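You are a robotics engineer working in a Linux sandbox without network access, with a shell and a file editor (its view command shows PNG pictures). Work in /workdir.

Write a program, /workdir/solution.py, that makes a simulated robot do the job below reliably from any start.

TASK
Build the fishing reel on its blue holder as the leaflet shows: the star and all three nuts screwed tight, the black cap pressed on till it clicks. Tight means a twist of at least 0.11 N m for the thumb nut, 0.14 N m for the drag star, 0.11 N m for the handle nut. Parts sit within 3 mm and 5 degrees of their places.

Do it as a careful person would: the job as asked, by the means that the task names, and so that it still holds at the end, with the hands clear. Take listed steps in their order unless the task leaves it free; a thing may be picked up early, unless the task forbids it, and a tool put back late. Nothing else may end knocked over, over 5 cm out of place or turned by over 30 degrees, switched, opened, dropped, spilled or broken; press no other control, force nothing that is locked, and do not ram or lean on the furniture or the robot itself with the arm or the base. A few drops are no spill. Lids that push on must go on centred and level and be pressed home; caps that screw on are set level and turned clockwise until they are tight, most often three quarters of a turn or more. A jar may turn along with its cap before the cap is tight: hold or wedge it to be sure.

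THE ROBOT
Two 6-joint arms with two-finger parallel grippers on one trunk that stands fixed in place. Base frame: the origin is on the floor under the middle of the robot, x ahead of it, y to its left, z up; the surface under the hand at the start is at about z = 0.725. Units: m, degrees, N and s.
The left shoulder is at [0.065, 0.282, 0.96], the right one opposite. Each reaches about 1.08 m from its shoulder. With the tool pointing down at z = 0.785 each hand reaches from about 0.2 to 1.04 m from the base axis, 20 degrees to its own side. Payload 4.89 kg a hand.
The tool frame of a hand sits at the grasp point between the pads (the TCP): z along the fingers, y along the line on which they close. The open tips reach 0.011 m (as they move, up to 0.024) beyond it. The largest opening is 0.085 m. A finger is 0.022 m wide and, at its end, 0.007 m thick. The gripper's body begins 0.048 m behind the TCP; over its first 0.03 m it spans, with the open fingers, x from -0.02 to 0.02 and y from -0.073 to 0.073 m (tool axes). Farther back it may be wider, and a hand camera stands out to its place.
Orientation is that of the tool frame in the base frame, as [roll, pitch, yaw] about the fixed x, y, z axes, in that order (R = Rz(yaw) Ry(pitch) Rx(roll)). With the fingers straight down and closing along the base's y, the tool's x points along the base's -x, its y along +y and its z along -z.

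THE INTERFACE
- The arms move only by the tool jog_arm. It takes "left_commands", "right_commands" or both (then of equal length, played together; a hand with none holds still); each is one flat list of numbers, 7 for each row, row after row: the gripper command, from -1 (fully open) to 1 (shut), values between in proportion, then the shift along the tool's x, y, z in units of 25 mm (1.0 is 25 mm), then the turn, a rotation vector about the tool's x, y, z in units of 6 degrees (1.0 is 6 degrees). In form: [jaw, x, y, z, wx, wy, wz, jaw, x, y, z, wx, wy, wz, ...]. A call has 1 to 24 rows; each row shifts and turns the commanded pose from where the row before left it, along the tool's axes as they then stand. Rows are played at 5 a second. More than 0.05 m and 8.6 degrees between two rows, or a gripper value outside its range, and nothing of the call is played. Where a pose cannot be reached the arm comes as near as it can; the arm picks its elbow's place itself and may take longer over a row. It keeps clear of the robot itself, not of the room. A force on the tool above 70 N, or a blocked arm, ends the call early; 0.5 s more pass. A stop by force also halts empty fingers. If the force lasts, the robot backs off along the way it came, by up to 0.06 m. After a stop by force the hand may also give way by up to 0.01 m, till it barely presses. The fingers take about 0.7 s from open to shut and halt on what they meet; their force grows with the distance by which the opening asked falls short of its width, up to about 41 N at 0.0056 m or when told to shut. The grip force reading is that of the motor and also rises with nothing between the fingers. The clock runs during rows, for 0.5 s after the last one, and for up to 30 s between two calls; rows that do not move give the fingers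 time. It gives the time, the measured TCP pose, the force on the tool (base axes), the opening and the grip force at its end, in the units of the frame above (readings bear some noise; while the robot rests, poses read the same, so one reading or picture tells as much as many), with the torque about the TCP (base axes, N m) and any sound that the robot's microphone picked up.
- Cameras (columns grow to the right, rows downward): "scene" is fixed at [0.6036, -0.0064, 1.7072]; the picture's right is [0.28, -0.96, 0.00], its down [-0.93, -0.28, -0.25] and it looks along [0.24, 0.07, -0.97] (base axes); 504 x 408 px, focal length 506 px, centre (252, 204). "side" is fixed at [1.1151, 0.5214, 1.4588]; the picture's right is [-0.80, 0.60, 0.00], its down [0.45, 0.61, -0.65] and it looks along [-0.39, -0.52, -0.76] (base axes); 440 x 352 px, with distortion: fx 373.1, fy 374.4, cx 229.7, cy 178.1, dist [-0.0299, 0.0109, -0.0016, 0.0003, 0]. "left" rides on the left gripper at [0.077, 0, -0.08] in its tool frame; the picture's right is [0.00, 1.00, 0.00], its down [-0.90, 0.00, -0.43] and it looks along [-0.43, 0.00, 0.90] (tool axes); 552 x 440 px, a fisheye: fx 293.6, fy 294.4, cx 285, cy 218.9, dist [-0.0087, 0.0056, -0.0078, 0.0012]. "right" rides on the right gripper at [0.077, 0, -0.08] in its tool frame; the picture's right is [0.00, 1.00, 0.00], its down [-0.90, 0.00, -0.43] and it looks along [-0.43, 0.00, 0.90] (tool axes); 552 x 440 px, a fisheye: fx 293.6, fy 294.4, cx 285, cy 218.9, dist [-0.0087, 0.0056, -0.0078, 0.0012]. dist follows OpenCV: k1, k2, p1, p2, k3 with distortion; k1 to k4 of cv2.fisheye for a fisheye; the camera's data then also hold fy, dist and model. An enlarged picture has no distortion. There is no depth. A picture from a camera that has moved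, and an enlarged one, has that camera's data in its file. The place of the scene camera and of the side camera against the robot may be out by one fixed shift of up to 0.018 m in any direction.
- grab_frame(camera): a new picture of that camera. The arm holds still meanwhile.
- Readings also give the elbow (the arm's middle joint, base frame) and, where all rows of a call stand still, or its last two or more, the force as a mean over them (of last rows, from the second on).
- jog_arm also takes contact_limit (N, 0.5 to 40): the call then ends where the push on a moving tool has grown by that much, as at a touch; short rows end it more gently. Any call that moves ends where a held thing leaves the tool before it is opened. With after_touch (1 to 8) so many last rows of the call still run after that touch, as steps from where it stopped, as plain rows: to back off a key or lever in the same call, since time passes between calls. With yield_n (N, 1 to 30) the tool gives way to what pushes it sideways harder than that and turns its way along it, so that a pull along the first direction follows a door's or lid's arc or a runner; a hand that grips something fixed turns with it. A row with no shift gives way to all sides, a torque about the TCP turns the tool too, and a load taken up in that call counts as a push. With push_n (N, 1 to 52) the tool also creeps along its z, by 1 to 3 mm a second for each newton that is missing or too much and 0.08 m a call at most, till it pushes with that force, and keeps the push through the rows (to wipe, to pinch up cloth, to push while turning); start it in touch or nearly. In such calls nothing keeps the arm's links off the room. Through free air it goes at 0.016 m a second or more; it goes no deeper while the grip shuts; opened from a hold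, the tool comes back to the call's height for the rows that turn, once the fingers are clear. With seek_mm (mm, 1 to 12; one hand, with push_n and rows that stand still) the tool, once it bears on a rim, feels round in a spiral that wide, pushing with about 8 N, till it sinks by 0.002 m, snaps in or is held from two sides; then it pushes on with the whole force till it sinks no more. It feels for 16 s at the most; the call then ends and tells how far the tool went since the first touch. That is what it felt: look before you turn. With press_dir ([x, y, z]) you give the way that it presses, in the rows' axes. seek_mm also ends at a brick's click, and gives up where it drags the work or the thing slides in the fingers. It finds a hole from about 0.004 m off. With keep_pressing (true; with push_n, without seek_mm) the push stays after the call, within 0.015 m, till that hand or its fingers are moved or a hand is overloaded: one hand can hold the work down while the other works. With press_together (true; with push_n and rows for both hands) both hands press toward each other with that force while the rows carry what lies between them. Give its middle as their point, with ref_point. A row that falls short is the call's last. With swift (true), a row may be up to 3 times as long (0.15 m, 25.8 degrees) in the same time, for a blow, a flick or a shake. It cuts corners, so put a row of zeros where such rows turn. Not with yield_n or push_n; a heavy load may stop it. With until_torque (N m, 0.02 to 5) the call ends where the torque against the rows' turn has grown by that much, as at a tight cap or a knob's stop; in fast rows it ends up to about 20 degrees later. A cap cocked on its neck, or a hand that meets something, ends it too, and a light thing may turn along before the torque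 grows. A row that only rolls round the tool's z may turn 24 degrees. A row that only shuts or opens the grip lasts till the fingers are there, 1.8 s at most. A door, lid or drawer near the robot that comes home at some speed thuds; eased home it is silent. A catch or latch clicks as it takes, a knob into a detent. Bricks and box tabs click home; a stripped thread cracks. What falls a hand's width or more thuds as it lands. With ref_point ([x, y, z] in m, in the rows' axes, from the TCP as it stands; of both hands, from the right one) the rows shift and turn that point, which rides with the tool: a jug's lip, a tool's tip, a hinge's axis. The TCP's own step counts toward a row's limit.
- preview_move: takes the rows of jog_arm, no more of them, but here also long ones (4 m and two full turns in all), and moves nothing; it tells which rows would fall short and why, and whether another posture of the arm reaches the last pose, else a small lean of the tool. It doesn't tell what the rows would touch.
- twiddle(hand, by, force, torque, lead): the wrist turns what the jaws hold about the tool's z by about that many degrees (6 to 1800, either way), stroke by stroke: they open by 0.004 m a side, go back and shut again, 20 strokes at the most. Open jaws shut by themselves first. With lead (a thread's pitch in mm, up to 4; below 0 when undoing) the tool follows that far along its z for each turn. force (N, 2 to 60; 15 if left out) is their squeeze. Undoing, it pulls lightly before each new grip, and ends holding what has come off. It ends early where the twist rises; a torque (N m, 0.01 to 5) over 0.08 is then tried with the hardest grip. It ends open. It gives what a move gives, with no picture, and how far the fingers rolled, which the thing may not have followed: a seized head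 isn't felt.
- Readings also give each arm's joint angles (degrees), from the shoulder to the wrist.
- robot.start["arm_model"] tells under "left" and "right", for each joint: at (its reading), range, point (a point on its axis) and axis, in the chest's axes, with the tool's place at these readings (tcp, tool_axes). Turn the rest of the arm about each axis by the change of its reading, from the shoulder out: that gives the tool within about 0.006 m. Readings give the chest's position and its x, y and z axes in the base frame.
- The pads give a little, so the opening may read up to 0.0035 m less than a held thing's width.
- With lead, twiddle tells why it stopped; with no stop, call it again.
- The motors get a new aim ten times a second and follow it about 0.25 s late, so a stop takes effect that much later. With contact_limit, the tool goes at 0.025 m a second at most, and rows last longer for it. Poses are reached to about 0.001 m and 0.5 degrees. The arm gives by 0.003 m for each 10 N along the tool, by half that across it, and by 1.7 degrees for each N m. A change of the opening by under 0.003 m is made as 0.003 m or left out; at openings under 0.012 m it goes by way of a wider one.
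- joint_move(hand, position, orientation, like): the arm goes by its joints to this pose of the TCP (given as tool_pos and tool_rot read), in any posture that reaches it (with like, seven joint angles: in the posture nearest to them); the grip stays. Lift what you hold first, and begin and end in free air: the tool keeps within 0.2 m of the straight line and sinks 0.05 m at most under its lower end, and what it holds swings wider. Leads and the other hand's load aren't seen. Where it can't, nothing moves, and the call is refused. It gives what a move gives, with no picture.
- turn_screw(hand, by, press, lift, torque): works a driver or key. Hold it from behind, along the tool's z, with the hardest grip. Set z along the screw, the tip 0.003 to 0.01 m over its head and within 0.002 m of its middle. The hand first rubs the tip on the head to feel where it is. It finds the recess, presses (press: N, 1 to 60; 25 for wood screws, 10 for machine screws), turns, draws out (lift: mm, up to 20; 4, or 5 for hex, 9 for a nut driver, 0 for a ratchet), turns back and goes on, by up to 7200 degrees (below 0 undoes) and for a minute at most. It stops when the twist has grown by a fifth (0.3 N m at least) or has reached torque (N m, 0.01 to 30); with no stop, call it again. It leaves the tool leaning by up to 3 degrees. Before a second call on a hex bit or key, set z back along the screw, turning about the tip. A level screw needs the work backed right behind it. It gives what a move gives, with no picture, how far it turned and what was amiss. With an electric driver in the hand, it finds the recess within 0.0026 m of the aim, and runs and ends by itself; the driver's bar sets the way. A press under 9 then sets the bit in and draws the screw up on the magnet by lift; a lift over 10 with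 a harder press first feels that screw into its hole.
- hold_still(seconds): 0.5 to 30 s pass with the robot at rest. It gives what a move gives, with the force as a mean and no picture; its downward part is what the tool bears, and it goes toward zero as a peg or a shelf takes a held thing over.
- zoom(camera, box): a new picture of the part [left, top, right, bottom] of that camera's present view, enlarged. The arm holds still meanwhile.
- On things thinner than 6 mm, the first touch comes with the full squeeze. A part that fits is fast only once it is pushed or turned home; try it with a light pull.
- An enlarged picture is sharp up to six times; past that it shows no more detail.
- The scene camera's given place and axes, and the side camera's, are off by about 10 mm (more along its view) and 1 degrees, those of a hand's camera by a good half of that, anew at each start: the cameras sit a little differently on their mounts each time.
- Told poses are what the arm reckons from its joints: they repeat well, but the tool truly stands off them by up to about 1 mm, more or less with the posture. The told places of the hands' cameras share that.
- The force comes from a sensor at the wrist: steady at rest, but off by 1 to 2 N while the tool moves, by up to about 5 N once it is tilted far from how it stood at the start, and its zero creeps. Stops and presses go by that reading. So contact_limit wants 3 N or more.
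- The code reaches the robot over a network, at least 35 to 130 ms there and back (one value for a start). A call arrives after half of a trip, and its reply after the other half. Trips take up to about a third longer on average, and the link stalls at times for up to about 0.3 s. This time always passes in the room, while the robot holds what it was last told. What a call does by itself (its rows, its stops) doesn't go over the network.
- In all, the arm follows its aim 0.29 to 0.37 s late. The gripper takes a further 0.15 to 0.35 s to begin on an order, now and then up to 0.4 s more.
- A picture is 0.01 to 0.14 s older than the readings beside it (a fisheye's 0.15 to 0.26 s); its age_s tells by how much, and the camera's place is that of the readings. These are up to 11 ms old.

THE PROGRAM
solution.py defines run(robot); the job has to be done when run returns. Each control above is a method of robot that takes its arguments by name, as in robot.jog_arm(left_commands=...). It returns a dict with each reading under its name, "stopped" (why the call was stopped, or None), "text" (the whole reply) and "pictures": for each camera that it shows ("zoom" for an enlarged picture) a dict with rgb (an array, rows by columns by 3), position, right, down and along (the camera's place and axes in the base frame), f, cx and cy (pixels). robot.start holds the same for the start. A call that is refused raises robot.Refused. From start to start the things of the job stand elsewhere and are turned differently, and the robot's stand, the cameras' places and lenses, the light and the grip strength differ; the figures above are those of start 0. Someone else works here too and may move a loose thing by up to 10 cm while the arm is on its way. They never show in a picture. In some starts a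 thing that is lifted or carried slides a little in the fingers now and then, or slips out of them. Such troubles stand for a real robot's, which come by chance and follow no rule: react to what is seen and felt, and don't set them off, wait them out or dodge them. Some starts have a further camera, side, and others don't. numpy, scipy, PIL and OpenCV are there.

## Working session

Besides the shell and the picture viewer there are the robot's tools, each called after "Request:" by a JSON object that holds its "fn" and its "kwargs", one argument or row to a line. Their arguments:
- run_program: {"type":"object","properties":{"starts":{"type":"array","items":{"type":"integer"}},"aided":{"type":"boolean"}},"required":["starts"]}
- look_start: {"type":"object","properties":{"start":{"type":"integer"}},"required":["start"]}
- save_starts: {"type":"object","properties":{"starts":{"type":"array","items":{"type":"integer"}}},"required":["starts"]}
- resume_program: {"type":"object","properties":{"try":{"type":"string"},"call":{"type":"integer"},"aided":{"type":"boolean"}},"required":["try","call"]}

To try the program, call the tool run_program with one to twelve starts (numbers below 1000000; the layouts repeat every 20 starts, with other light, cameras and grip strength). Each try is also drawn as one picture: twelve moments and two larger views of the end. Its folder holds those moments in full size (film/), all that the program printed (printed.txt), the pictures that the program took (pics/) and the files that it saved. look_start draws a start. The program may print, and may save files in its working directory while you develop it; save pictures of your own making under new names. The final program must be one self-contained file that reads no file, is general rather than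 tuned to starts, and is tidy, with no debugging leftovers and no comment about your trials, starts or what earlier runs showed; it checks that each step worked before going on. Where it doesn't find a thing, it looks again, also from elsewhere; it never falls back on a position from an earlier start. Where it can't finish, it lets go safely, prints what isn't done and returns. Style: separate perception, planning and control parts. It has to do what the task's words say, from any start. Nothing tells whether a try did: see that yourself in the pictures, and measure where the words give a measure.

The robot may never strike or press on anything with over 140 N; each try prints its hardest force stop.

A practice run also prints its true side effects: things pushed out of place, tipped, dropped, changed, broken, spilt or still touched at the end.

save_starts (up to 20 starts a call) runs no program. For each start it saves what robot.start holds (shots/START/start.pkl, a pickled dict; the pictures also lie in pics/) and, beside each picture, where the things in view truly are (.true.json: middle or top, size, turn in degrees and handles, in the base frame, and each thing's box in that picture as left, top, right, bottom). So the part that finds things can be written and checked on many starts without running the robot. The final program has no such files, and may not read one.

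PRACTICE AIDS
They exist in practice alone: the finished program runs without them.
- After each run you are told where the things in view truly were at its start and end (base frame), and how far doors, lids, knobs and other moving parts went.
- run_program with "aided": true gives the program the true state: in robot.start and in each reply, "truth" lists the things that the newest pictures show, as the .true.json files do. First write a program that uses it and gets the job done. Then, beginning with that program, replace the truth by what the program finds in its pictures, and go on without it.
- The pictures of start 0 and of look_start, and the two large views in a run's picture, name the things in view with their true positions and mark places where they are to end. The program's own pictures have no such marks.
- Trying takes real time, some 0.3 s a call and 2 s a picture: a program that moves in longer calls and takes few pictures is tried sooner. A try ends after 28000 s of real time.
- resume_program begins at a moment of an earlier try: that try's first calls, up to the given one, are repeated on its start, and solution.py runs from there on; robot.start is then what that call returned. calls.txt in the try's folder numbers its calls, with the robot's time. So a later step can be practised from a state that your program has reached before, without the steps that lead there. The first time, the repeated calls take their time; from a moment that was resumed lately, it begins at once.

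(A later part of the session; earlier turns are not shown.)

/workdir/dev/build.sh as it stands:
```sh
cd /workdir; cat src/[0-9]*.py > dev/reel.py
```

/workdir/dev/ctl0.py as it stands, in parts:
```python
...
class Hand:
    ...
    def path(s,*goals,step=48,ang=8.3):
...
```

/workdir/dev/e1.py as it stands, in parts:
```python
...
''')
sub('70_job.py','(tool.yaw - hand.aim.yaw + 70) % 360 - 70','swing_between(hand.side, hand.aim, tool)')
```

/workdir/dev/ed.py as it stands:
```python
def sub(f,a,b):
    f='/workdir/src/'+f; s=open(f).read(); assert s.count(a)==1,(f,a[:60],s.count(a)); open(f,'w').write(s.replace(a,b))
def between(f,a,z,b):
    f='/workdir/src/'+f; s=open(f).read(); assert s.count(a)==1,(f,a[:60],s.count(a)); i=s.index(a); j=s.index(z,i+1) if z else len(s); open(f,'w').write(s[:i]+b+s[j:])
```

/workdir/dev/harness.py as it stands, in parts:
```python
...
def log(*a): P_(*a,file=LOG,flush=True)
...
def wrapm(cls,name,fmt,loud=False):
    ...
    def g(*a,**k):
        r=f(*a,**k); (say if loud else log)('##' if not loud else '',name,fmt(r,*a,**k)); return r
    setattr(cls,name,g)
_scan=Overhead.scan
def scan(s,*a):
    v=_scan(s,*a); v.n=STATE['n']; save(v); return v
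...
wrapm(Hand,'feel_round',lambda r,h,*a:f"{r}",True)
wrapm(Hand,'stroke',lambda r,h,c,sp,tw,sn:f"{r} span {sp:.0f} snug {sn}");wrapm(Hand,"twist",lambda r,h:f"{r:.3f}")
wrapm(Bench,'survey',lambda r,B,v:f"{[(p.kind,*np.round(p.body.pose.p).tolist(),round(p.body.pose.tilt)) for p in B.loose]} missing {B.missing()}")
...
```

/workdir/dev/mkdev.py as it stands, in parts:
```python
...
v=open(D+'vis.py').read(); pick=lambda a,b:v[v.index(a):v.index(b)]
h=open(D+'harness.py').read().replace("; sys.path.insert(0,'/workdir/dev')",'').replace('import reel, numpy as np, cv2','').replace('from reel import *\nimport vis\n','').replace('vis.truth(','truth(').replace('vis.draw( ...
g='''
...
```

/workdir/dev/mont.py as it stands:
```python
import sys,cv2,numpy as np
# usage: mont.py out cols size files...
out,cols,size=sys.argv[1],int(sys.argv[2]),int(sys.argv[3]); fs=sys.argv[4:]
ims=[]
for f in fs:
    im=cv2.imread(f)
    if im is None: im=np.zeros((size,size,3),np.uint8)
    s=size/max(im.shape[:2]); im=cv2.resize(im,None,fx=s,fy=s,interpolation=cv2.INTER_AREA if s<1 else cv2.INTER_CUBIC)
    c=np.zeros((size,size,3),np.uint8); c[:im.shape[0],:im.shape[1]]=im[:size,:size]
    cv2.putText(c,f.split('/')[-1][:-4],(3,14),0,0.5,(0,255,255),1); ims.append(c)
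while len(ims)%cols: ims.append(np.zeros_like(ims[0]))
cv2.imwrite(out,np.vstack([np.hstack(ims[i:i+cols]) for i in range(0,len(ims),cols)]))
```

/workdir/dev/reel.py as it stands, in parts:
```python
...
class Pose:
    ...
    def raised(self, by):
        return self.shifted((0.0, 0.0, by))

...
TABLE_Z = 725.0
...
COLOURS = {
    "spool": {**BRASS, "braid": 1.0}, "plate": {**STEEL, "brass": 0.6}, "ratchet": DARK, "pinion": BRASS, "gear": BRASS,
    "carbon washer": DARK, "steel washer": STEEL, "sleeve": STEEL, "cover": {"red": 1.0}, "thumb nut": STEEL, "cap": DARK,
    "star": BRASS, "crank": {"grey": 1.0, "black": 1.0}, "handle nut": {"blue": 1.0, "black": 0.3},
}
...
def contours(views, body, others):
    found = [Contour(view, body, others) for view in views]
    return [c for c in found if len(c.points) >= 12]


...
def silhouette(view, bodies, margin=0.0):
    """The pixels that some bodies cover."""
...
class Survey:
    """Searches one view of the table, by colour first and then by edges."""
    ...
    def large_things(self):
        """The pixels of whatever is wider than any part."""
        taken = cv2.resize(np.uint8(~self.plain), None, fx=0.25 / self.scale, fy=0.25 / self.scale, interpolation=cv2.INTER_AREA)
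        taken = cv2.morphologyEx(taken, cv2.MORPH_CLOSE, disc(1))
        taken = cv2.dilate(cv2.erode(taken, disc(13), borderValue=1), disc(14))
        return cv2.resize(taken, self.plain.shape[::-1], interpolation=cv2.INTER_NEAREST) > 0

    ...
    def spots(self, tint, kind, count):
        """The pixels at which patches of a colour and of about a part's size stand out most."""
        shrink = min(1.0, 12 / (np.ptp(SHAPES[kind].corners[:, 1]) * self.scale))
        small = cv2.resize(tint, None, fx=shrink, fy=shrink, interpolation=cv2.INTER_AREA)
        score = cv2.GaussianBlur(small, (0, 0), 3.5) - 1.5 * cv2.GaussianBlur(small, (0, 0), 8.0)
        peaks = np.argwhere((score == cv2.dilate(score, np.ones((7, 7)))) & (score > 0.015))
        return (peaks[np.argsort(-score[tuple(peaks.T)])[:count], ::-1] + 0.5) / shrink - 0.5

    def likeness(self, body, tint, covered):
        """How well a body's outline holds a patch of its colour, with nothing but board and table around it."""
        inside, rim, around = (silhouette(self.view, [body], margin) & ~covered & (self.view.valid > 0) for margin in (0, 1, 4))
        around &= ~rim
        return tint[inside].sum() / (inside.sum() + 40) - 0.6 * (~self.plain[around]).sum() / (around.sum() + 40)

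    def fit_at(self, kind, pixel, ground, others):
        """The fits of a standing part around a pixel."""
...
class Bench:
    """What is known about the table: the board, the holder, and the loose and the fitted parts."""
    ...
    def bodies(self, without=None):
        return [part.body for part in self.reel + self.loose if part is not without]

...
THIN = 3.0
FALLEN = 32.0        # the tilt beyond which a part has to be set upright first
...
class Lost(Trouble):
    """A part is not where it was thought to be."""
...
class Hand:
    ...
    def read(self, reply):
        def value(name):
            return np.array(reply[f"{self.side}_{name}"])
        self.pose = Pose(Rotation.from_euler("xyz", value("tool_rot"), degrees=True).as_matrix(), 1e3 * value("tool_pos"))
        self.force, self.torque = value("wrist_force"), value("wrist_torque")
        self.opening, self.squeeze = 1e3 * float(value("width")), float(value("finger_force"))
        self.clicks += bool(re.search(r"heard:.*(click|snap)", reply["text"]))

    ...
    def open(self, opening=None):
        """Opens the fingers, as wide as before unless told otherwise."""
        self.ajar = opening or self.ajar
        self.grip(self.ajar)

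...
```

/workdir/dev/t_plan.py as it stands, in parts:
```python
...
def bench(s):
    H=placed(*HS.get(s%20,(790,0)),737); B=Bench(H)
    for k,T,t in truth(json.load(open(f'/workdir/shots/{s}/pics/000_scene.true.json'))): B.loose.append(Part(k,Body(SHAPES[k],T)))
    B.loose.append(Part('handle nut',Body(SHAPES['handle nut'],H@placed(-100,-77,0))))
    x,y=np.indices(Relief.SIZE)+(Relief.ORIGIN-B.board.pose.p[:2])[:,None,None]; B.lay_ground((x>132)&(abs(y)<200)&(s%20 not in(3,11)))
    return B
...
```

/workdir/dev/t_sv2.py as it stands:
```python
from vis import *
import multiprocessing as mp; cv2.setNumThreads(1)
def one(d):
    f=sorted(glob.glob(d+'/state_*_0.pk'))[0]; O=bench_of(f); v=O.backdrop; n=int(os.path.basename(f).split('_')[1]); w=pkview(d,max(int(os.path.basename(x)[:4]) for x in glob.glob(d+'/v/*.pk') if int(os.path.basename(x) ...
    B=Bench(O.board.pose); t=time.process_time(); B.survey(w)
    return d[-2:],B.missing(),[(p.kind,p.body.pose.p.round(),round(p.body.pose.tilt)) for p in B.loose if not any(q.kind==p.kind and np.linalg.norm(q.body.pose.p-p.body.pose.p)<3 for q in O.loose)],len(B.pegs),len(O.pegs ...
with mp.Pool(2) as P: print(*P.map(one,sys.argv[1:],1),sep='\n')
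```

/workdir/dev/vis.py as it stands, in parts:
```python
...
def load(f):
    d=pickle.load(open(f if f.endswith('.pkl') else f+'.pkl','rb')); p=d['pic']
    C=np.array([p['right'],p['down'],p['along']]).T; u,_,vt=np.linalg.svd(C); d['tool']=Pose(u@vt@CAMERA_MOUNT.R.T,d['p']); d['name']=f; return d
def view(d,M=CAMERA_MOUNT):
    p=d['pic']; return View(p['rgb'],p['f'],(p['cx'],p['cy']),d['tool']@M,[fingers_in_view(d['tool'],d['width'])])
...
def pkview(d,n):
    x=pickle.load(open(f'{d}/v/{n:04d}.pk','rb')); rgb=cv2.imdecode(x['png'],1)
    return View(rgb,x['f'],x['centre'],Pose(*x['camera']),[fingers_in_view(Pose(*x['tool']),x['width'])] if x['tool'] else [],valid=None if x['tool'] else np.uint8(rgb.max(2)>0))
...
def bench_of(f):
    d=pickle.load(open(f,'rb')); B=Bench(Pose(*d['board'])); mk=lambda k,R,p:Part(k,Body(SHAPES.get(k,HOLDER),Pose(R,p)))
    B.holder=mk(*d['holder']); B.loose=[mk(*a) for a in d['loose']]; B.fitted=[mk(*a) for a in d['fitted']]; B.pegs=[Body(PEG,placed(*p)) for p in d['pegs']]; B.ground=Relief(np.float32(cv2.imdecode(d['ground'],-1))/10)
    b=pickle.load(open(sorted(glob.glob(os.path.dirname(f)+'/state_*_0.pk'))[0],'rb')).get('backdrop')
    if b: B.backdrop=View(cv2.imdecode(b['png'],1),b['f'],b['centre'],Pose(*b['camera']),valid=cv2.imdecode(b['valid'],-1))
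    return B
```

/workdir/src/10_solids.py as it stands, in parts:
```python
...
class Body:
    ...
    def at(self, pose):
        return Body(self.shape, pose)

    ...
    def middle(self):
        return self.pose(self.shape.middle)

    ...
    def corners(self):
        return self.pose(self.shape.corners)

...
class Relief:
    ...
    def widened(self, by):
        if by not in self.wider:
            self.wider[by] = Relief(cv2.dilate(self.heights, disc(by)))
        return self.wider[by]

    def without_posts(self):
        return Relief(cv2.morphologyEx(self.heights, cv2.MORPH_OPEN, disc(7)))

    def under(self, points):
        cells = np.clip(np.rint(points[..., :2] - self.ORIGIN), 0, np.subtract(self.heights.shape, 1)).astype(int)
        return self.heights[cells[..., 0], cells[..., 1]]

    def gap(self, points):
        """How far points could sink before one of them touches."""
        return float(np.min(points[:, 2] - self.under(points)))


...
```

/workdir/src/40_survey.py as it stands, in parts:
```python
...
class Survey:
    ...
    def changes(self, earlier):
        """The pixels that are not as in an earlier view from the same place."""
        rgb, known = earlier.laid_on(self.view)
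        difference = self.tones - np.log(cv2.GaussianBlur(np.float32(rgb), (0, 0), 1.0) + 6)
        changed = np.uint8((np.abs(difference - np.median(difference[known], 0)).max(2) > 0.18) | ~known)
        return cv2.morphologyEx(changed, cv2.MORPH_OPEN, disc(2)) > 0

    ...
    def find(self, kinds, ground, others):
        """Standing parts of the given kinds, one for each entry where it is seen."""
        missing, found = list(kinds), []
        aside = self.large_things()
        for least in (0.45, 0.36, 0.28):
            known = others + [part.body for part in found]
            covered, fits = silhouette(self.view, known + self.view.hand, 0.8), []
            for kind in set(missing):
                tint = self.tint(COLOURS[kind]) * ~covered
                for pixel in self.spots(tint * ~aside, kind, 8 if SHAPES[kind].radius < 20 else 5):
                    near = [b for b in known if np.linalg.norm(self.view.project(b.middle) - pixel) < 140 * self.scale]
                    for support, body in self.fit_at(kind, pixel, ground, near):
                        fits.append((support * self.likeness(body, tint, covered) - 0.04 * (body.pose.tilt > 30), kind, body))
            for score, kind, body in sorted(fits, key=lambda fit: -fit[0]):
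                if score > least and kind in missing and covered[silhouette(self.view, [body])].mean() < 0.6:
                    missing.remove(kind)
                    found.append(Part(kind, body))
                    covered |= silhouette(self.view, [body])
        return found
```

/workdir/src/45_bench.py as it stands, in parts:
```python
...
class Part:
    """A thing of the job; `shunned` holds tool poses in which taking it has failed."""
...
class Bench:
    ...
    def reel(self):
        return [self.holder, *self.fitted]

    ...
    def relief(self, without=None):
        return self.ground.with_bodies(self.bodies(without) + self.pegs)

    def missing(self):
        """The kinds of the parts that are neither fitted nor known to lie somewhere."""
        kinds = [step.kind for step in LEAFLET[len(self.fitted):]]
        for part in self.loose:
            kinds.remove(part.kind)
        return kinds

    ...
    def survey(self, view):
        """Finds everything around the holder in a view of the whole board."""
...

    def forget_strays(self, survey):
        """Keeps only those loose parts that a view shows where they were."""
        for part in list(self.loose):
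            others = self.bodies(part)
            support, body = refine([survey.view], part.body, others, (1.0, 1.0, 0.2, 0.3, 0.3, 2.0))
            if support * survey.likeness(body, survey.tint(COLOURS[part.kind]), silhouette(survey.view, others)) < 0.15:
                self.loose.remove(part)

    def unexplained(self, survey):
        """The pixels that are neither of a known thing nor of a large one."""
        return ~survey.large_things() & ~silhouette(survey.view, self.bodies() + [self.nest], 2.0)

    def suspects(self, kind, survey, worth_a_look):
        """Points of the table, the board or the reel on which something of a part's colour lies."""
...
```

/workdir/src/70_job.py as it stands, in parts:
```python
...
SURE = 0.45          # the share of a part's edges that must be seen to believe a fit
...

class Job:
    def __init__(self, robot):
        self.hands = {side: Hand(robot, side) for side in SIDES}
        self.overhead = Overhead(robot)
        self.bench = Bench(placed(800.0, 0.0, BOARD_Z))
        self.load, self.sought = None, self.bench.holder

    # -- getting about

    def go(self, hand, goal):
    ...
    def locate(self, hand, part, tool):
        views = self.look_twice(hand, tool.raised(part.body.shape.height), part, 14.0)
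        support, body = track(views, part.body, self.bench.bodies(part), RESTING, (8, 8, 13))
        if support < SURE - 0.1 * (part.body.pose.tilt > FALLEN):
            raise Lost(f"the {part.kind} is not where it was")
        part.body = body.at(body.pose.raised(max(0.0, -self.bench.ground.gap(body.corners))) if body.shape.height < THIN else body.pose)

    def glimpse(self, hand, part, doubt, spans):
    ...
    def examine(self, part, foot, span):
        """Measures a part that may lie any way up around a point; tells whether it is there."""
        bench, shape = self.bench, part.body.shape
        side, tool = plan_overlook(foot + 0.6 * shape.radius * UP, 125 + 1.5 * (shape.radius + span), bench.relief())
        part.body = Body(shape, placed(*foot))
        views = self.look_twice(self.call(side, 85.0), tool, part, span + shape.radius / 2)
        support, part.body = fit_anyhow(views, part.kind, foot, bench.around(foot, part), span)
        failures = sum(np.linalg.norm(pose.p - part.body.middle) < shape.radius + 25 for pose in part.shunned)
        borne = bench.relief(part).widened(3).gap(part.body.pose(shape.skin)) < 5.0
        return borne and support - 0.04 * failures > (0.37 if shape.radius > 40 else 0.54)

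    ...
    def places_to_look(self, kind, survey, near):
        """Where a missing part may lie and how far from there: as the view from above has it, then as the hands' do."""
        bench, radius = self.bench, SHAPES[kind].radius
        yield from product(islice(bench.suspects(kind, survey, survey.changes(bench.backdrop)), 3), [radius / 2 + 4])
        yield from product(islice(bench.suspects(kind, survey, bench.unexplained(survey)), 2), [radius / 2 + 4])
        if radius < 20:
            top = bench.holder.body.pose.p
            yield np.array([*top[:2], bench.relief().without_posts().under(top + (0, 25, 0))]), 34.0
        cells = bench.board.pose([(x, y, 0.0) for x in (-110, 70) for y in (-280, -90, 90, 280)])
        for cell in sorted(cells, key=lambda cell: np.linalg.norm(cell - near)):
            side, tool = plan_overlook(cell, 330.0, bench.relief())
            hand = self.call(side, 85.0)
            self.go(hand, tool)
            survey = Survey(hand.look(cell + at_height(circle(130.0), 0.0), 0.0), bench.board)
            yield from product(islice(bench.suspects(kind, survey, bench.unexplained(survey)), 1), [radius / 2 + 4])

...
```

View /workdir/tmp/m.png

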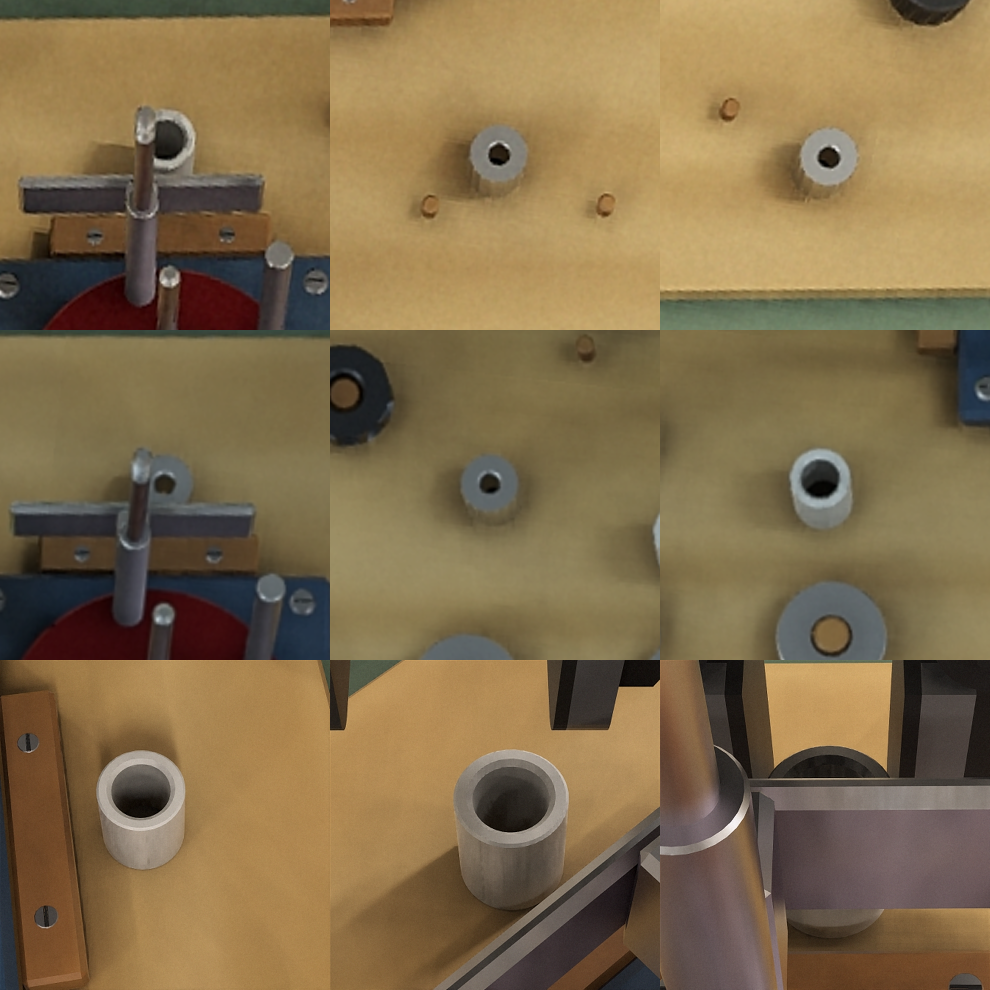

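```bash
cd /workdir/dev; cat ../src/30_fit.py; cat ../src/20_shapes.py; cat > t_sv3.py <<'E'
from vis import *
import reel
def scan_of(d):
    B=bench_of(sorted(glob.glob(d+'/state_*_0.pk'))[0])
    ns=[int(os.path.basename(x)[:4]) for x in sorted(glob.glob(d+'/v/*.pk'))]
    n=[k for k in ns[:24] if pickle.load(open(f'{d}/v/{k:04d}.pk','rb'))['side']=='scene'][0]
    v=pkview(d,n); v.camera=B.backdrop.camera; return B,v
if __name__=='__main__':
  for d in sys.argv[1:]:
    O,v=scan_of(d); B=Bench(O.board.pose); S=Survey(v,B.board); others=B.bodies()+[B.nest]; covered=silhouette(v,others,0.8); aside=S.large_things()
    for kind in ('thumb nut','sleeve'):
        tint=S.tint(COLOURS[kind])*~covered
        for px in S.spots(tint*~aside,kind,8):
            for s,b in S.fit_at(kind,px,B.ground,others):
                l=S.likeness(b,tint,covered)
                if s*l>0.15: print(d[-2:],kind,b.pose.p.round(),round(b.pose.tilt),f's {s:.2f} l {l:.2f} = {s*l:.2f} n',len(contours([v],b,others)[0].points),len(contours([v],b,[])[0].points))
E
python3 t_sv3.py ../runs/022_start81 ../runs/022_start90 ../runs/022_start92
```

```text
# ----------------------------------------------------------------------------
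# Perception
# ----------------------------------------------------------------------------

FAINT_EDGE = 3.0     # grey levels per pixel at which an edge counts half


def sample(image, points):
    points = np.asarray(points, np.float32)
    flat = points.reshape(len(points), -1, 2)
    values = cv2.remap(image, flat[..., 0], flat[..., 1], cv2.INTER_LINEAR)
    return values.reshape(points.shape[:-1] + image.shape[2:])


class View:
    """A picture without distortion, the camera that took it, and what of the hand is in the way."""

    def __init__(self, rgb, f, centre, camera, hand=(), valid=None):
        self.rgb, self.f, self.centre, self.camera, self.hand = rgb, f, np.array(centre, float), camera, list(hand)
        self.valid = np.ones(rgb.shape[:2], np.uint8) if valid is None else valid
        self.valid = cv2.erode(self.valid, np.ones((7, 7)), borderValue=0)
        self.grains = {}

    @cached_property
    def gradients(self):
        smooth = cv2.GaussianBlur(self.rgb.astype(np.float32), (0, 0), 0.8)
        return [cv2.Sobel(smooth, -1, dx, 1 - dx, scale=1 / 8) * self.valid[..., None] for dx in (1, 0)]

    def grain(self, blur):
        """The direction of the edge near each pixel as a vector of twice its angle, 1 long if it is clear."""
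        blur = round(blur)
        if blur not in self.grains:
            gx, gy = self.gradients
            xx, yy, xy = (gx * gx).mean(2), (gy * gy).mean(2), (gx * gy).mean(2)
            grain = np.dstack([xx - yy, 2 * xy]) / (xx + yy + (1.5 * FAINT_EDGE) ** 2)[..., None]
            self.grains[blur] = cv2.GaussianBlur(grain, (0, 0), blur) * np.hypot(1, blur / 2) if blur else grain
        return self.grains[blur]

    def project(self, points):
        local = self.camera.inverse()(points)
        return self.centre + self.f * local[..., :2] / np.maximum(local[..., 2:], 1.0)

    def scale(self, point):
        """Pixels per millimetre at a point."""
        return self.f / max((point - self.camera.p) @ self.camera.R[:, 2], 1.0)

    def on_level(self, pixels, z):
        """Where the rays through pixels meet a level plane."""
        rays = at_height((np.atleast_2d(pixels) - self.centre) / self.f, 1.0) @ self.camera.R.T
        return self.camera.p + rays * ((z - self.camera.p[2]) / rays[:, 2:])

    def laid_on(self, other):
        """This picture as another camera in the same place has it, and the pixels that it fills there."""
        mine, theirs = (np.array([(v.f, 0, v.centre[0]), (0, v.f, v.centre[1]), (0, 0, 1)]) @ v.camera.R.T for v in (self, other))
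        rgb, valid = (cv2.warpPerspective(image, theirs @ np.linalg.inv(mine), other.valid.shape[::-1])
                      for image in (self.rgb, self.valid * 255))
        return rgb, valid == 255

    def shows(self, points, others=()):
        """Which points are in the picture and not hidden."""
        seen = sample(self.valid, self.project(points)) > 0
        for bodies, grown in ((others, -0.3), (self.hand, 0.6)):
            for body in bodies:
                if seen.any():
                    seen[seen] = ~body.hides(points[seen], self.camera.p, grown)
        return seen


class Contour:
    """The edges of a body that one view should show."""

    def __init__(self, view, body, others):
        points, directions = body.shape.edges(body.pose.inverse()(view.camera.p))
        seen = view.shows(body.pose(points), [body, *others])
        self.view, self.points = view, points[seen]
        self.share = seen.mean()
        self.scale = view.scale(body.middle)
        world = body.pose(self.points)
        self.pixels = view.project(world)
        tangents = unit(view.project(world + 0.1 * directions[seen] @ body.pose.R.T) - self.pixels)
        self.normals = np.c_[-tangents[:, 1], tangents[:, 0]]

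    def find_edges(self, reach):
        """Offsets (mm) and strengths of the picture's edges on a line across each point."""
        steps = np.arange(-reach * self.scale - 1, reach * self.scale + 1, 0.5)
        n = self.normals[:, None]
        lines = self.pixels[:, None] + steps[:, None] * n
        gx, gy = (sum(sample(g, lines + k * n[..., ::-1] * (1, -1)) for k in (-1.5, 0, 1.5)) / 3
                  for g in self.view.gradients)
        across, lengthwise = gx * n[..., :1] + gy * n[..., 1:], gx * n[..., 1:] - gy * n[..., :1]
        g = np.sqrt(np.maximum((across ** 2 - lengthwise ** 2).mean(2), 0))
        before, here, after = g[:, :-2], g[:, 1:-1], g[:, 2:]
        peak = (here > before) & (here >= after)
        fraction = np.where(peak, (after - before) / np.maximum(2 * (2 * here - before - after), 1e-6), 0)
        offsets = (steps[1:-1] + 0.5 * fraction) / self.scale
        return offsets, peak * here ** 2 / (here ** 2 + FAINT_EDGE ** 2)

    def slopes(self, body):
        """How each point moves across its edge (mm) as the body shifts (mm) and turns about its middle (degrees)."""
        world = body.pose(self.points)
        moved = [self.view.project(world + 0.1 * axis) - self.pixels for axis in np.eye(3)]
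        shift = np.stack([np.sum(m * self.normals, 1) for m in moved], 1) / (0.1 * self.scale)
        return np.c_[shift, np.radians(np.cross(world - body.middle, shift))]


def contours(views, body, others):
    found = [Contour(view, body, others) for view in views]
    return [c for c in found if len(c.points) >= 12]


def nudged(body, by):
    """The body shifted by by[:3] and turned by the rotation vector by[3:] about its middle."""
    R = Rotation.from_rotvec(by[3:], degrees=True).as_matrix()
    return body.at(Pose(R @ body.pose.R, R @ (body.pose.p - body.middle) + body.middle + by[:3]))


def grid(*spans, step=1.0):
    axes = [np.arange(-(s // step), s // step + 1) * step for s in spans]
    return np.stack(np.meshgrid(*axes, indexing="ij"), -1).reshape(-1, len(spans))


def search(views, body, others, spans, step=1.0, lenient=False):
    """Shifts a body by up to `spans` along x, y and z, to where its edges lie best on those of the pictures.

    A lenient search holds nothing against an edge that the picture's edges cross.
    """
    shifts = grid(*spans, step=step)
    total, weight = np.zeros(len(shifts)), 1e-9
    for c in contours(views, body, others):
        view, pick = c.view, slice(None, None, 1 + len(c.points) // 110)
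        local = np.float32(view.camera.inverse()(body.pose(c.points[pick])))
        nx, ny = np.float32(c.normals[pick].T)
        grain = view.grain(0.35 * step * c.scale)
        for first in range(0, len(shifts), 8000):
            moved = local + np.float32(shifts[first:first + 8000] @ view.camera.R)[:, None]
            found = sample(grain, view.centre + view.f * moved[..., :2] / moved[..., 2:])
            agreement = found[..., 0] * (nx * nx - ny * ny) + found[..., 1] * (2 * nx * ny)
            total[first:first + 8000] += c.share * np.mean(np.sqrt(np.clip(agreement, 0, 1)) if lenient else agreement, 1)
        weight += c.share
    best = np.argmax(total)
    return total[best] / weight, body.at(body.pose.shifted(shifts[best]))


def refine(views, body, others, doubt, expected=None, slack=0.9):
    """Fits a body's pose to the edges near it.

    `doubt` holds how far each of the six freedoms may be from `expected`.  Returns the
    share of the body's edges that the pictures confirm, and the fitted body.
    """
    expected, stiffness = expected or body, 1 / np.square(doubt)
    support = 0.0
    for blur in (slack, slack / 2, 0.22):
        found = contours(views, body, others)
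        if not found:
            return 0.0, body
        terms = [(c, c.slopes(body), *c.find_edges(3 * blur + 0.3)) for c in found]
        astray = np.r_[body.middle - expected.middle,
                       Rotation.from_matrix(body.pose.R @ expected.pose.R.T).as_rotvec(degrees=True)]
        by = np.zeros(6)
        for _ in range(6):
            normal, pull, matches = np.diag(stiffness), -stiffness * astray, []
            for c, slopes, offsets, strengths in terms:
                misses = offsets - (slopes @ by)[:, None]
                weights = strengths * np.exp(-0.5 * misses ** 2 / (blur ** 2 + (0.5 / c.scale) ** 2))
                matches.append(np.max(strengths * np.exp(-0.5 * misses ** 2 / (0.3 ** 2 + (0.7 / c.scale) ** 2)), 1))
                weights *= strengths ** 4
                weights *= 40 * min(c.scale, 5) / np.sqrt(60 * len(slopes)) / (weights.sum(1, keepdims=True) + 0.1)
                normal += slopes.T @ (slopes * weights.sum(1)[:, None])
                pull += slopes.T @ (weights * offsets).sum(1)
            by = np.linalg.solve(normal, pull)
            support = np.concatenate(matches).mean()
        body = nudged(body, by)
    return support, body


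# ----------------------------------------------------------------------------
# The robot's hand and the reel.  A part's frame has its origin in the middle
# of its foot, z up, and its axes along the holder's when it is fitted.
# ----------------------------------------------------------------------------

TABLE_Z = 725.0
BOARD_Z = 737.0
CENTRE = (0.0, 0.0)
DRIVE = (0.0, -24.0)
STUDS = ((-33.4, 5.9), (33.4, 5.9))
PILLARS = ((-20.0, -28.6), (20.0, -28.6))
LOBED = hull(circle(40.0), circle(23.0, *DRIVE))


def rod(radius, low, high, at=CENTRE, shows="top bottom sides", bevel=0.0):
    return Block(circle(radius, *at), low, high, shows, bevel)


def bore(radius, height, bevel, at=CENTRE):
    return [(*at, radius, height, 1, bevel), (*at, radius, 0.0, -1, bevel)]


def ring(radius, height, bevel, bore_radius, bore_bevel):
    return Shape([rod(radius, 0.0, height, bevel=bevel)], bore(bore_radius, height, bore_bevel))


def star_point(degrees):
    outline = np.array([(8.0, -4.2), (22.6, -2.1), (25.0, 0.0), (22.6, 2.1), (8.0, 4.2)])
    return Block(outline @ turn(UP, degrees)[:2, :2].T, 0.2, 8.6, "top bottom")


HOLDER = Shape(
    [Block(rectangle(-50, 50, -50, 50), 0.0, 9.3, "top"), rod(39.8, 10.0, 23.8, shows="top"),
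     rod(40.4, 21.0, 21.8, shows="top"), rod(2.5, 24.0, 103.0, shows="top sides"), rod(1.3, 103.0, 105.0, shows=""),
     Block(rectangle(36, 48, -24, 36), 40.0, 62.0, "")]
    + [rod(3.5, 10.0, 10.5, (x, y), "top") for x in (-42, 42) for y in (-42, 42)]
    + [rod(3.5, 24.0, 72.0, at, "top sides") for at in PILLARS]
    + [block for at in STUDS for block in (rod(4.0, 24.0, 72.0, at, "top sides"), rod(2.5, 72.0, 113.0, at, "sides"),
                                           rod(1.3, 113.0, 116.0, at, ""))])

BOARD = Shape([Block(rectangle(-160, 120, -325, 325), -12.0, 0.0, "top")])
NEST = Shape([Block(rectangle(52, 62, -30, 30) @ turn(UP, a)[:2, :2], 0.0, 8.0, "top") for a in range(0, 360, 90)])
PEG = Shape([rod(3.5, 0.0, 9.0)])

SHAPES = {
    "spool": Shape([rod(28.0, 0.0, 3.0, bevel=0.5), rod(26.0, 3.0, 43.0, shows="sides"), rod(28.0, 43.0, 46.0, bevel=0.5),
                    rod(8.0, 46.0, 56.0, shows="top sides", bevel=0.5)], bore(2.8, 56.0, 0.5)),
    "plate": Shape([Block(LOBED, 0.0, 4.0), rod(4.75, 4.0, 61.0, DRIVE), rod(2.5, 61.0, 78.0, DRIVE, "sides")],
                   bore(8.4, 4.0, 0.0) + bore(2.9, 4.0, 0.0, STUDS[0]) + bore(2.9, 4.0, 0.0, STUDS[1])),
    "ratchet": ring(12.8, 7.0, 0.0, 5.4, 0.8),
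    "pinion": ring(6.3, 15.0, 0.0, 2.9, 0.7),
    "gear": ring(16.7, 10.0, 0.0, 5.4, 0.8),
    "carbon washer": ring(15.0, 1.8, 0.0, 5.4, 0.0),
    "steel washer": ring(15.0, 1.8, 0.4, 5.4, 0.4),
    "sleeve": ring(8.0, 20.5, 0.4, 5.3, 0.6),
    "cover": Shape([Block(LOBED, 0.0, 30.0), rod(9.0, 30.0, 41.0, shows="top sides", bevel=0.4),
                    Block(hull(circle(37.7), circle(20.7, *DRIVE)), 0.0, 0.5, "bottom")],
                   [(0, 0, 3.3, 41.0, 1, 0.4), (*DRIVE, 8.8, 30.0, 1, 0.0)] + [(*at, 2.9, 30.0, 1, 0.0) for at in STUDS]),
    "thumb nut": ring(7.9, 13.0, 0.4, 2.9, 0.4),
    "cap": Shape([rod(11.9, 0.0, 13.5, bevel=0.6)], [(0, 0, 9.2, 0.0, -1, 1.0)]),
    "star": Shape([rod(10.1, 0.0, 9.3, shows="top bottom", bevel=0.4)] + [star_point(a) for a in range(30, 390, 60)],
                  bore(5.3, 9.3, 0.5)),
    "crank": Shape([rod(9.0, 0.0, 8.4, bevel=0.4), Block(rectangle(-6, 6, -45, 45), 0.0, 3.0, "top bottom")]
                   + [block for y in (-42, 42)
                      for block in (rod(9.0, 6.5, 24.4, (0, y)), rod(6.0, 24.4, 27.6, (0, y), "top"))],
                   bore(2.9, 8.4, 0.4)),
    "handle nut": Shape([rod(7.95, 0.0, 13.7), rod(6.0, 13.7, 15.7, shows="top")], [(0, 0, 2.9, 0.0, -1, 0.0)]),
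}

CAMERA_MOUNT = Pose(turn((0, 1, 0), -25.45) @ turn(UP, 90.0), (77.0, 0.0, -80.0))
SIDEWAYS = Pose([[0, 0, 1], [1, 0, 0], [0, 1, 0]])


def tip_depth(opening):
    """How far the finger tips reach past the grasp point."""
    return np.sqrt(57.1 ** 2 - (opening / 2 - 5) ** 2) - 32.46


@lru_cache(maxsize=None)
def hand_shape(opening):
    """The gripper as profiles in the tool's y and z, drawn out along its x."""
    y, z, knee = opening / 2, tip_depth(opening), 62 + 0.13 * opening
    finger = [(rectangle(y, y + 7.5, z - 37.5, z), 11),
              ([(y + 7, z - 40), (y + 14, z - 40), (y + 14, z - 10), (y + 11, z - 7), (y + 7, z - 7)], 7.5),
              ([(y, z - 55), (y + 33, z - 57), (y + 33, z - 46), (y + 19, z - 36), (y, z - 37)], 14),
              ([(max(y, 7), z - 42), (y + 14, z - 42), (y + 14, z - 55), (max(y, 7), z - 55), (7, -70), (22, -78)], 20),
              ([(y + 20, z - 50), (y + 33, z - 50), (knee, -68), (knee, -90), (knee - 25, -90)], 10)]
    blocks = [Block(hull(np.multiply(profile, (side, 1))), -half, half) for profile, half in finger for side in (1, -1)]
    palm = [((-22, 22, -70, -48), -20, 20), ((-44, 44, -105, -66), -20, 20), ((-38, 38, -150, -95), -38, 38),
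            ((-48, 48, -290, -150), -48, 48), ((-19, 19, -125, -77), -54, -20), ((-18, 18, -112, -74), 59, 98)]
    return Shape(blocks + [Block(rectangle(*box), low, high) for box, low, high in palm])


def fingers_in_view(tool, opening):
    return Body(Shape(hand_shape(round(opening)).blocks[:10]), tool @ SIDEWAYS)
81 thumb nut [ 663. -176.  737.] 0 s 0.71 l 0.65 = 0.46 n 157 157
81 thumb nut [690. -59. 737.] 0 s 0.70 l 0.63 = 0.44 n 152 152
81 thumb nut [871.  -1. 737.] 0 s 0.66 l 0.74 = 0.49 n 91 165
81 thumb nut [554. 369. 725.] 0 s 0.39 l 0.61 = 0.24 n 39 39
81 sleeve [ 661. -174.  737.] 0 s 0.48 l 0.55 = 0.26 n 185 185
81 sleeve [687. -58. 737.] 0 s 0.49 l 0.54 = 0.26 n 184 184
81 sleeve [867.  -1. 737.] 0 s 0.72 l 0.75 = 0.54 n 106 195
90 thumb nut [736. 141. 737.] 0 s 0.62 l 0.63 = 0.39 n 156 156
90 thumb nut [864.  -4. 737.] 0 s 0.65 l 0.72 = 0.47 n 65 164
90 thumb nut [723.  88. 737.] 0 s 0.56 l 0.88 = 0.49 n 152 152
90 thumb nut [ 880. -296.  737.] 0 s 0.36 l 0.70 = 0.25 n 170 170
90 sleeve [733. 140. 737.] 0 s 0.46 l 0.54 = 0.25 n 184 184
90 sleeve [841.  -2. 754.] 69 s 0.44 l 0.46 = 0.20 n 37 188
90 sleeve [843.  -3. 754.] 69 s 0.34 l 0.60 = 0.20 n 39 188
90 sleeve [841.  -1. 754.] 69 s 0.44 l 0.46 = 0.20 n 38 188
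90 sleeve [721.  88. 737.] 0 s 0.73 l 0.84 = 0.61 n 180 180
90 sleeve [ 873. -291.  737.] 0 s 0.32 l 0.59 = 0.19 n 198 198
92 thumb nut [872. -13. 737.] 0 s 0.61 l 0.54 = 0.32 n 163 163
92 thumb nut [663. -12. 737.] 0 s 0.69 l 0.70 = 0.49 n 155 155
92 thumb nut [702. -77. 737.] 0 s 0.65 l 0.84 = 0.55 n 154 154
92 sleeve [869. -11. 737.] 0 s 0.45 l 0.49 = 0.22 n 189 189
92 sleeve [662. -10. 737.] 0 s 0.51 l 0.64 = 0.33 n 183 183
92 sleeve [701. -75. 737.] 0 s 0.74 l 0.85 = 0.62 n 180 180
```

```bash
cd /workdir/runs/022_start81; python3 ../../dev/mont.py /workdir/tmp/m.png 3 330 o/0478_any_sleeve.jpg o/0481_any_sleeve.jpg o/0475_any_sleeve.jpg o/0936_any_sleeve.jpg o/0939_any_sleeve.jpg o/0654_any_sleeve.jpg
```

```text
(no output)
```

View /workdir/tmp/m.png

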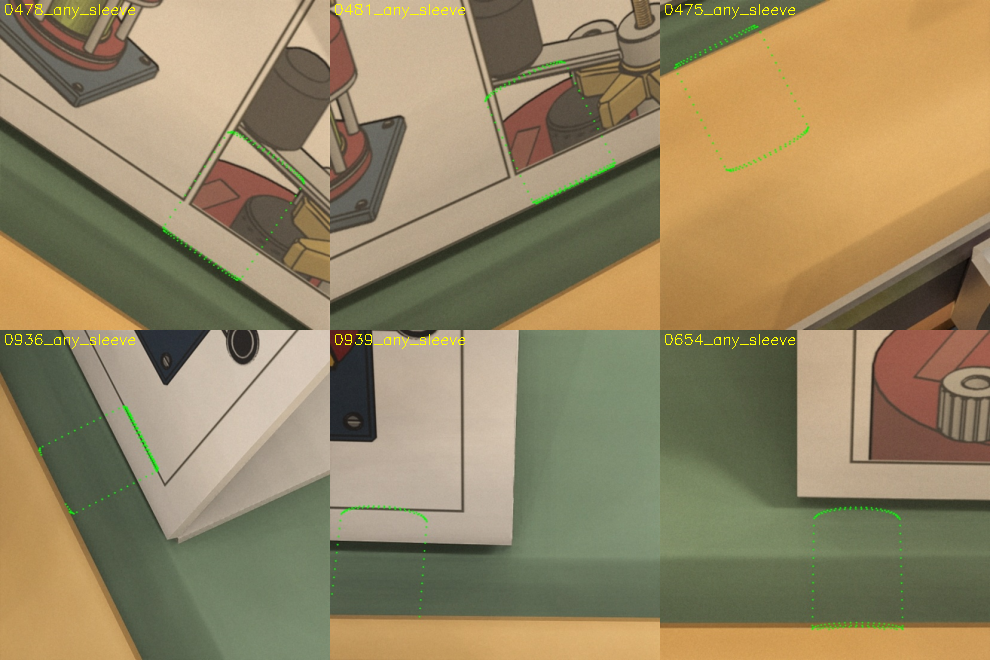

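```bash
cd /workdir/dev; cat ed.py; python3 - <<'E'
from ed import *
sub('40_survey.py','''            covered, fits = silhouette(self.view, known + self.view.hand, 0.8), []
''','''            covered, fits = silhouette(self.view, known + self.view.hand, 0.8), []
''')
sub('40_survey.py','''                if score > least and kind in missing and covered[silhouette(self.view, [body])].mean() < 0.6:
                    missing.remove(kind)
                    found.append(Part(kind, body))
                    covered |= silhouette(self.view, [body])
''','''                if score > least and kind in missing:
                    outline, taken = silhouette(self.view, [body]), silhouette(self.view, [part.body for part in found], 0.8)
                    if taken[outline].mean() < 0.6 and covered[outline].mean() < 0.85:
                        missing.remove(kind)
                        found.append(Part(kind, body))
''')
sub('45_bench.py','''    def forget_strays(self, survey):''','''    def bears(self, part):
        """Whether a loose part rests on something, neither floating nor sunk."""
        body = part.body
        return (self.relief(part).widened(3).gap(body.pose(body.shape.skin)) < 5.0
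                and body.middle[2] > self.ground.under(body.middle) - 3.0 and body.corners[:, 2].min() > TABLE_Z - 4.0)

    def forget_strays(self, survey):''')
sub('70_job.py','''        if support < SURE - 0.1 * (part.body.pose.tilt > FALLEN):
            raise Lost(f"the {part.kind} is not where it was")
        part.body = body.at(body.pose.raised(max(0.0, -self.bench.ground.gap(body.corners))) if body.shape.height < THIN else body.pose)
''','''        sunk = max(0.0, -self.bench.ground.gap(body.corners))
        part.body = body.at(body.pose.raised(sunk * (body.shape.height < THIN)))
        if support < SURE - 0.1 * (body.pose.tilt > FALLEN) or not self.bench.bears(part) or sunk > 5 and body.pose.tilt < 3:
            raise Lost(f"the {part.kind} is not where it was")
''')
sub('70_job.py','''        borne = bench.relief(part).widened(3).gap(part.body.pose(shape.skin)) < 5.0
        return borne and support''','''        return bench.bears(part) and support''')
between('70_job.py','''        yield from product(islice(bench.suspects(kind, survey, survey.changes''','''        cells = bench.board''','''        changed, strange, reel = survey.changes(bench.backdrop), bench.unexplained(survey), bench.holder.body.pose
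        for pixels in (changed & strange, strange, changed):
            yield from product(islice(bench.suspects(kind, survey, pixels), 2), [radius / 2 + 4])
            if pixels is strange and radius < 20:
                yield reel((74.0, 0.0, 0.0)), 25.0
        if radius < 20:
            yield np.array([*reel.p[:2], bench.relief().without_posts().under(reel((0.0, 25.0, 0.0)))]), 34.0
''')
E
grep -n "def places_to_look" -A42 ../src/70_job.py; sed -n 1,206p ../src/10_solids.py | grep -n "class Relief" -A95
```

```text
def sub(f,a,b):
    f='/workdir/src/'+f; s=open(f).read(); assert s.count(a)==1,(f,a[:60],s.count(a)); open(f,'w').write(s.replace(a,b))
def between(f,a,z,b):
    f='/workdir/src/'+f; s=open(f).read(); assert s.count(a)==1,(f,a[:60],s.count(a)); i=s.index(a); j=s.index(z,i+1) if z else len(s); open(f,'w').write(s[:i]+b+s[j:])
149:    def places_to_look(self, kind, survey, near):
150-        """Where a missing part may lie and how far from there: as the view from above has it, then as the hands' do."""
151-        bench, radius = self.bench, SHAPES[kind].radius
152-        changed, strange, reel = survey.changes(bench.backdrop), bench.unexplained(survey), bench.holder.body.pose
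153-        for pixels in (changed & strange, strange, changed):
154-            yield from product(islice(bench.suspects(kind, survey, pixels), 2), [radius / 2 + 4])
155-            if pixels is strange and radius < 20:
156-                yield reel((74.0, 0.0, 0.0)), 25.0
157-        if radius < 20:
158-            yield np.array([*reel.p[:2], bench.relief().without_posts().under(reel((0.0, 25.0, 0.0)))]), 34.0
159-        cells = bench.board.pose([(x, y, 0.0) for x in (-110, 70) for y in (-280, -90, 90, 280)])
160-        for cell in sorted(cells, key=lambda cell: np.linalg.norm(cell - near)):
161-            side, tool = plan_overlook(cell, 330.0, bench.relief())
162-            hand = self.call(side, 85.0)
163-            self.go(hand, tool)
164-            survey = Survey(hand.look(cell + at_height(circle(130.0), 0.0), 0.0), bench.board)
165-            yield from product(islice(bench.suspects(kind, survey, bench.unexplained(survey)), 1), [radius / 2 + 4])
166-
167-    def search(self, step, near):
168-        """Finds the part that is lost, and any other that is no longer where it was."""
169-        bench, survey = self.bench, Survey(self.scan(), self.bench.board)
170-        bench.loose = [part for part in bench.loose if part is not self.sought]
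171-        bench.forget_strays(survey)
172-        at_reel = np.linalg.norm((near - bench.seat(step).p)[:2]) < 25
173-        for kind in bench.missing():
174-            part = Part(kind, Body(SHAPES[kind], Pose()), self.sought.shunned if kind == self.sought.kind else [])
175-            places = islice(self.places_to_look(kind, survey, near), None if kind == step.kind else 2)
176-            if (at_reel and kind == step.kind and self.on_its_shaft(part, step)
177-                    or any(self.examine(part, foot, span) for foot, span in places)):
178-                bench.add(part)
179-            at_reel = False
180-
181-    # -- carrying a part
182-
183-    def take(self, hand, part, carry):
184-        """Grips a part and measures how it lies in the fingers."""
185-        tool, origin = part.body.pose @ carry.grasp, part.body.pose
186-        above = origin @ carry.grasp.raised(carry.lead)
187-        start = cleared(hand.side, above, hand.skin(), self.bench.relief(), 5.0)
188-        flush = part.body.shape.height < THIN and tool(hand.skin())[:, 2].min() > origin.p[2] - 0.5
189-        self.go(hand, start.raised(6))
190-        hand.settle(start)
191-        way = line(hand.side, start, above, 5.0) + line(hand.side, above, tool.raised(-2.5 * flush), 5.0)
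163:class Relief:
164-    """The height of everything on the table, on a millimetre grid."""
165-    ORIGIN, SIZE = np.array([200, -750]), (1100, 1500)
166-
167-    def __init__(self, heights):
168-        self.heights, self.wider = heights, {}
169-
170-    def with_bodies(self, bodies):
171-        heights = self.heights.copy()
172-        for body in bodies:
173-            corner, patch = body.relief
174-            i, j = corner - self.ORIGIN
175-            window = heights[i:i + patch.shape[0], j:j + patch.shape[1]]
176-            np.maximum(window, patch, out=window)
177-        return Relief(heights)
178-
179-    def widened(self, by):
180-        if by not in self.wider:
181-            self.wider[by] = Relief(cv2.dilate(self.heights, disc(by)))
182-        return self.wider[by]
183-
184-    def without_posts(self):
185-        return Relief(cv2.morphologyEx(self.heights, cv2.MORPH_OPEN, disc(7)))
186-
187-    def under(self, points):
188-        cells = np.clip(np.rint(points[..., :2] - self.ORIGIN), 0, np.subtract(self.heights.shape, 1)).astype(int)
189-        return self.heights[cells[..., 0], cells[..., 1]]
190-
191-    def gap(self, points):
192-        """How far points could sink before one of them touches."""
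193-        return float(np.min(points[:, 2] - self.under(points)))
194-
195-
196-def dropped(body, ground, bias=(0.0, 0.0, 0.0)):
197-    """A body let down on a relief and tipped until it rests; `bias` shifts its centre of mass."""
198-    for _ in range(12):
199-        centre, points = body.pose(body.shape.centre) + bias, body.pose(body.shape.skin)
200-        x, y, _ = (points - centre).T
201-        rise, *tip = linprog([1, 0, 0], np.c_[-np.ones_like(x), -y, x], points[:, 2] - ground.under(points),
202-                             bounds=[(None, None), (-0.1, 0.1), (-0.1, 0.1)]).x
203-        if np.hypot(*tip) < 0.004:
204-            break
205-        body = body.at(body.pose.swung(centre, np.degrees(np.hypot(*tip)), (*tip, 0.0)).raised(rise))
206-    return body.at(body.pose.raised(-ground.gap(body.pose(body.shape.skin))))
```

```bash
cd /workdir/dev; python3 - <<'E'
from ed import *
between('45_bench.py','''        body = part.body
        return (self.relief(part).widened(3)''','''    def forget_strays''','''        skin = part.body.pose(part.body.shape.skin)
        sunk = self.ground.under(part.body.corners) - part.body.corners[:, 2]
        return self.relief(part).widened(3).gap(skin) < 5.0 and np.mean(sunk > 4.0) < 0.4

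''')
sub('70_job.py','''        sunk = max(0.0, -self.bench.ground.gap(body.corners))
        part.body = body.at(body.pose.raised(sunk * (body.shape.height < THIN)))
        if support < SURE - 0.1 * (body.pose.tilt > FALLEN) or not self.bench.bears(part) or sunk > 5 and body.pose.tilt < 3:
            raise Lost(f"the {part.kind} is not where it was")
''','''        if body.shape.height < THIN:
            body = body.at(body.pose.raised(max(0.0, -self.bench.ground.gap(body.corners))))
        part.body = body
        if support < SURE - 0.1 * (body.pose.tilt > FALLEN) or not self.bench.bears(part):
            raise Lost(f"the {part.kind} is not where it was")
''')
sub('70_job.py','''islice(self.places_to_look(kind, survey, near), None if kind == step.kind else 2)''','''islice(distinct(self.places_to_look(kind, survey, near)), None if kind == step.kind else 4)''')
sub('70_job.py','''class Job:
''','''def distinct(places):
    """Leaves out those of some circles that an earlier one covers."""
    earlier = []
    for foot, span in places:
        if all(np.linalg.norm(foot - other) + span > reach + 8 for other, reach in earlier):
            earlier.append((foot, span))
            yield foot, span


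class Job:
''')
s=open('harness.py').read()
s=s.replace("""        r=f(*a,**k); (say if loud else log)('##' if not loud else '',name,fmt(r,*a,**k)); return r""","""        r=f(*a,**k)
        try: (say if loud else log)('##' if not loud else '',name,fmt(r,*a,**k))
        except Exception as e: log('## fmt error',name,repr(e))
        return r""")
s=s.replace("lambda r,h,c,sp,tw,sn:f\"{r} span {sp:.0f} snug {sn}\"","lambda r,h,c,sp,pace,tw,sn:f\"{r} span {sp:.0f} limit {tw:.3f} snug {sn}\"")
open('harness.py','w').write(s)
E
sh build.sh; grep -n "wrapm(Hand,'stroke'" harness.py; timeout 550 python3 t_sv2.py ../runs/022_start*
```

```text
90:wrapm(Hand,'stroke',lambda r,h,c,sp,pace,tw,sn:f"{r} span {sp:.0f} limit {tw:.3f} snug {sn}");wrapm(Hand,"twist",lambda r,h:f"{r:.3f}")
('81', ['spool', 'plate', 'ratchet', 'pinion', 'gear', 'carbon washer', 'steel washer', 'carbon washer', 'steel washer', 'sleeve', 'cover', 'thumb nut', 'thumb nut', 'cap', 'star', 'crank', 'handle nut'], [], 0, 19, 0)
('83', [], [], 12, 12, 8)
('86', [], [], 14, 14, 7)
('88', [], [], 14, 14, 7)
('90', ['spool', 'plate', 'ratchet', 'pinion', 'gear', 'carbon washer', 'steel washer', 'carbon washer', 'steel washer', 'sleeve', 'cover', 'thumb nut', 'thumb nut', 'cap', 'star', 'crank', 'handle nut'], [], 0, 15, 0)
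('92', [], [], 15, 15, 8)
('93', [], [], 14, 14, 6)
('94', [], [], 14, 14, 6)
('95', [], [], 14, 14, 7)
('96', [], [], 14, 14, 7)
numpy/_core/fromnumeric.py:3860: RuntimeWarning: Mean of empty slice.
  return _methods._mean(a, axis=axis, dtype=dtype,
numpy/_core/_methods.py:136: RuntimeWarning: invalid value encountered in divide
  ret = um.true_divide(
```

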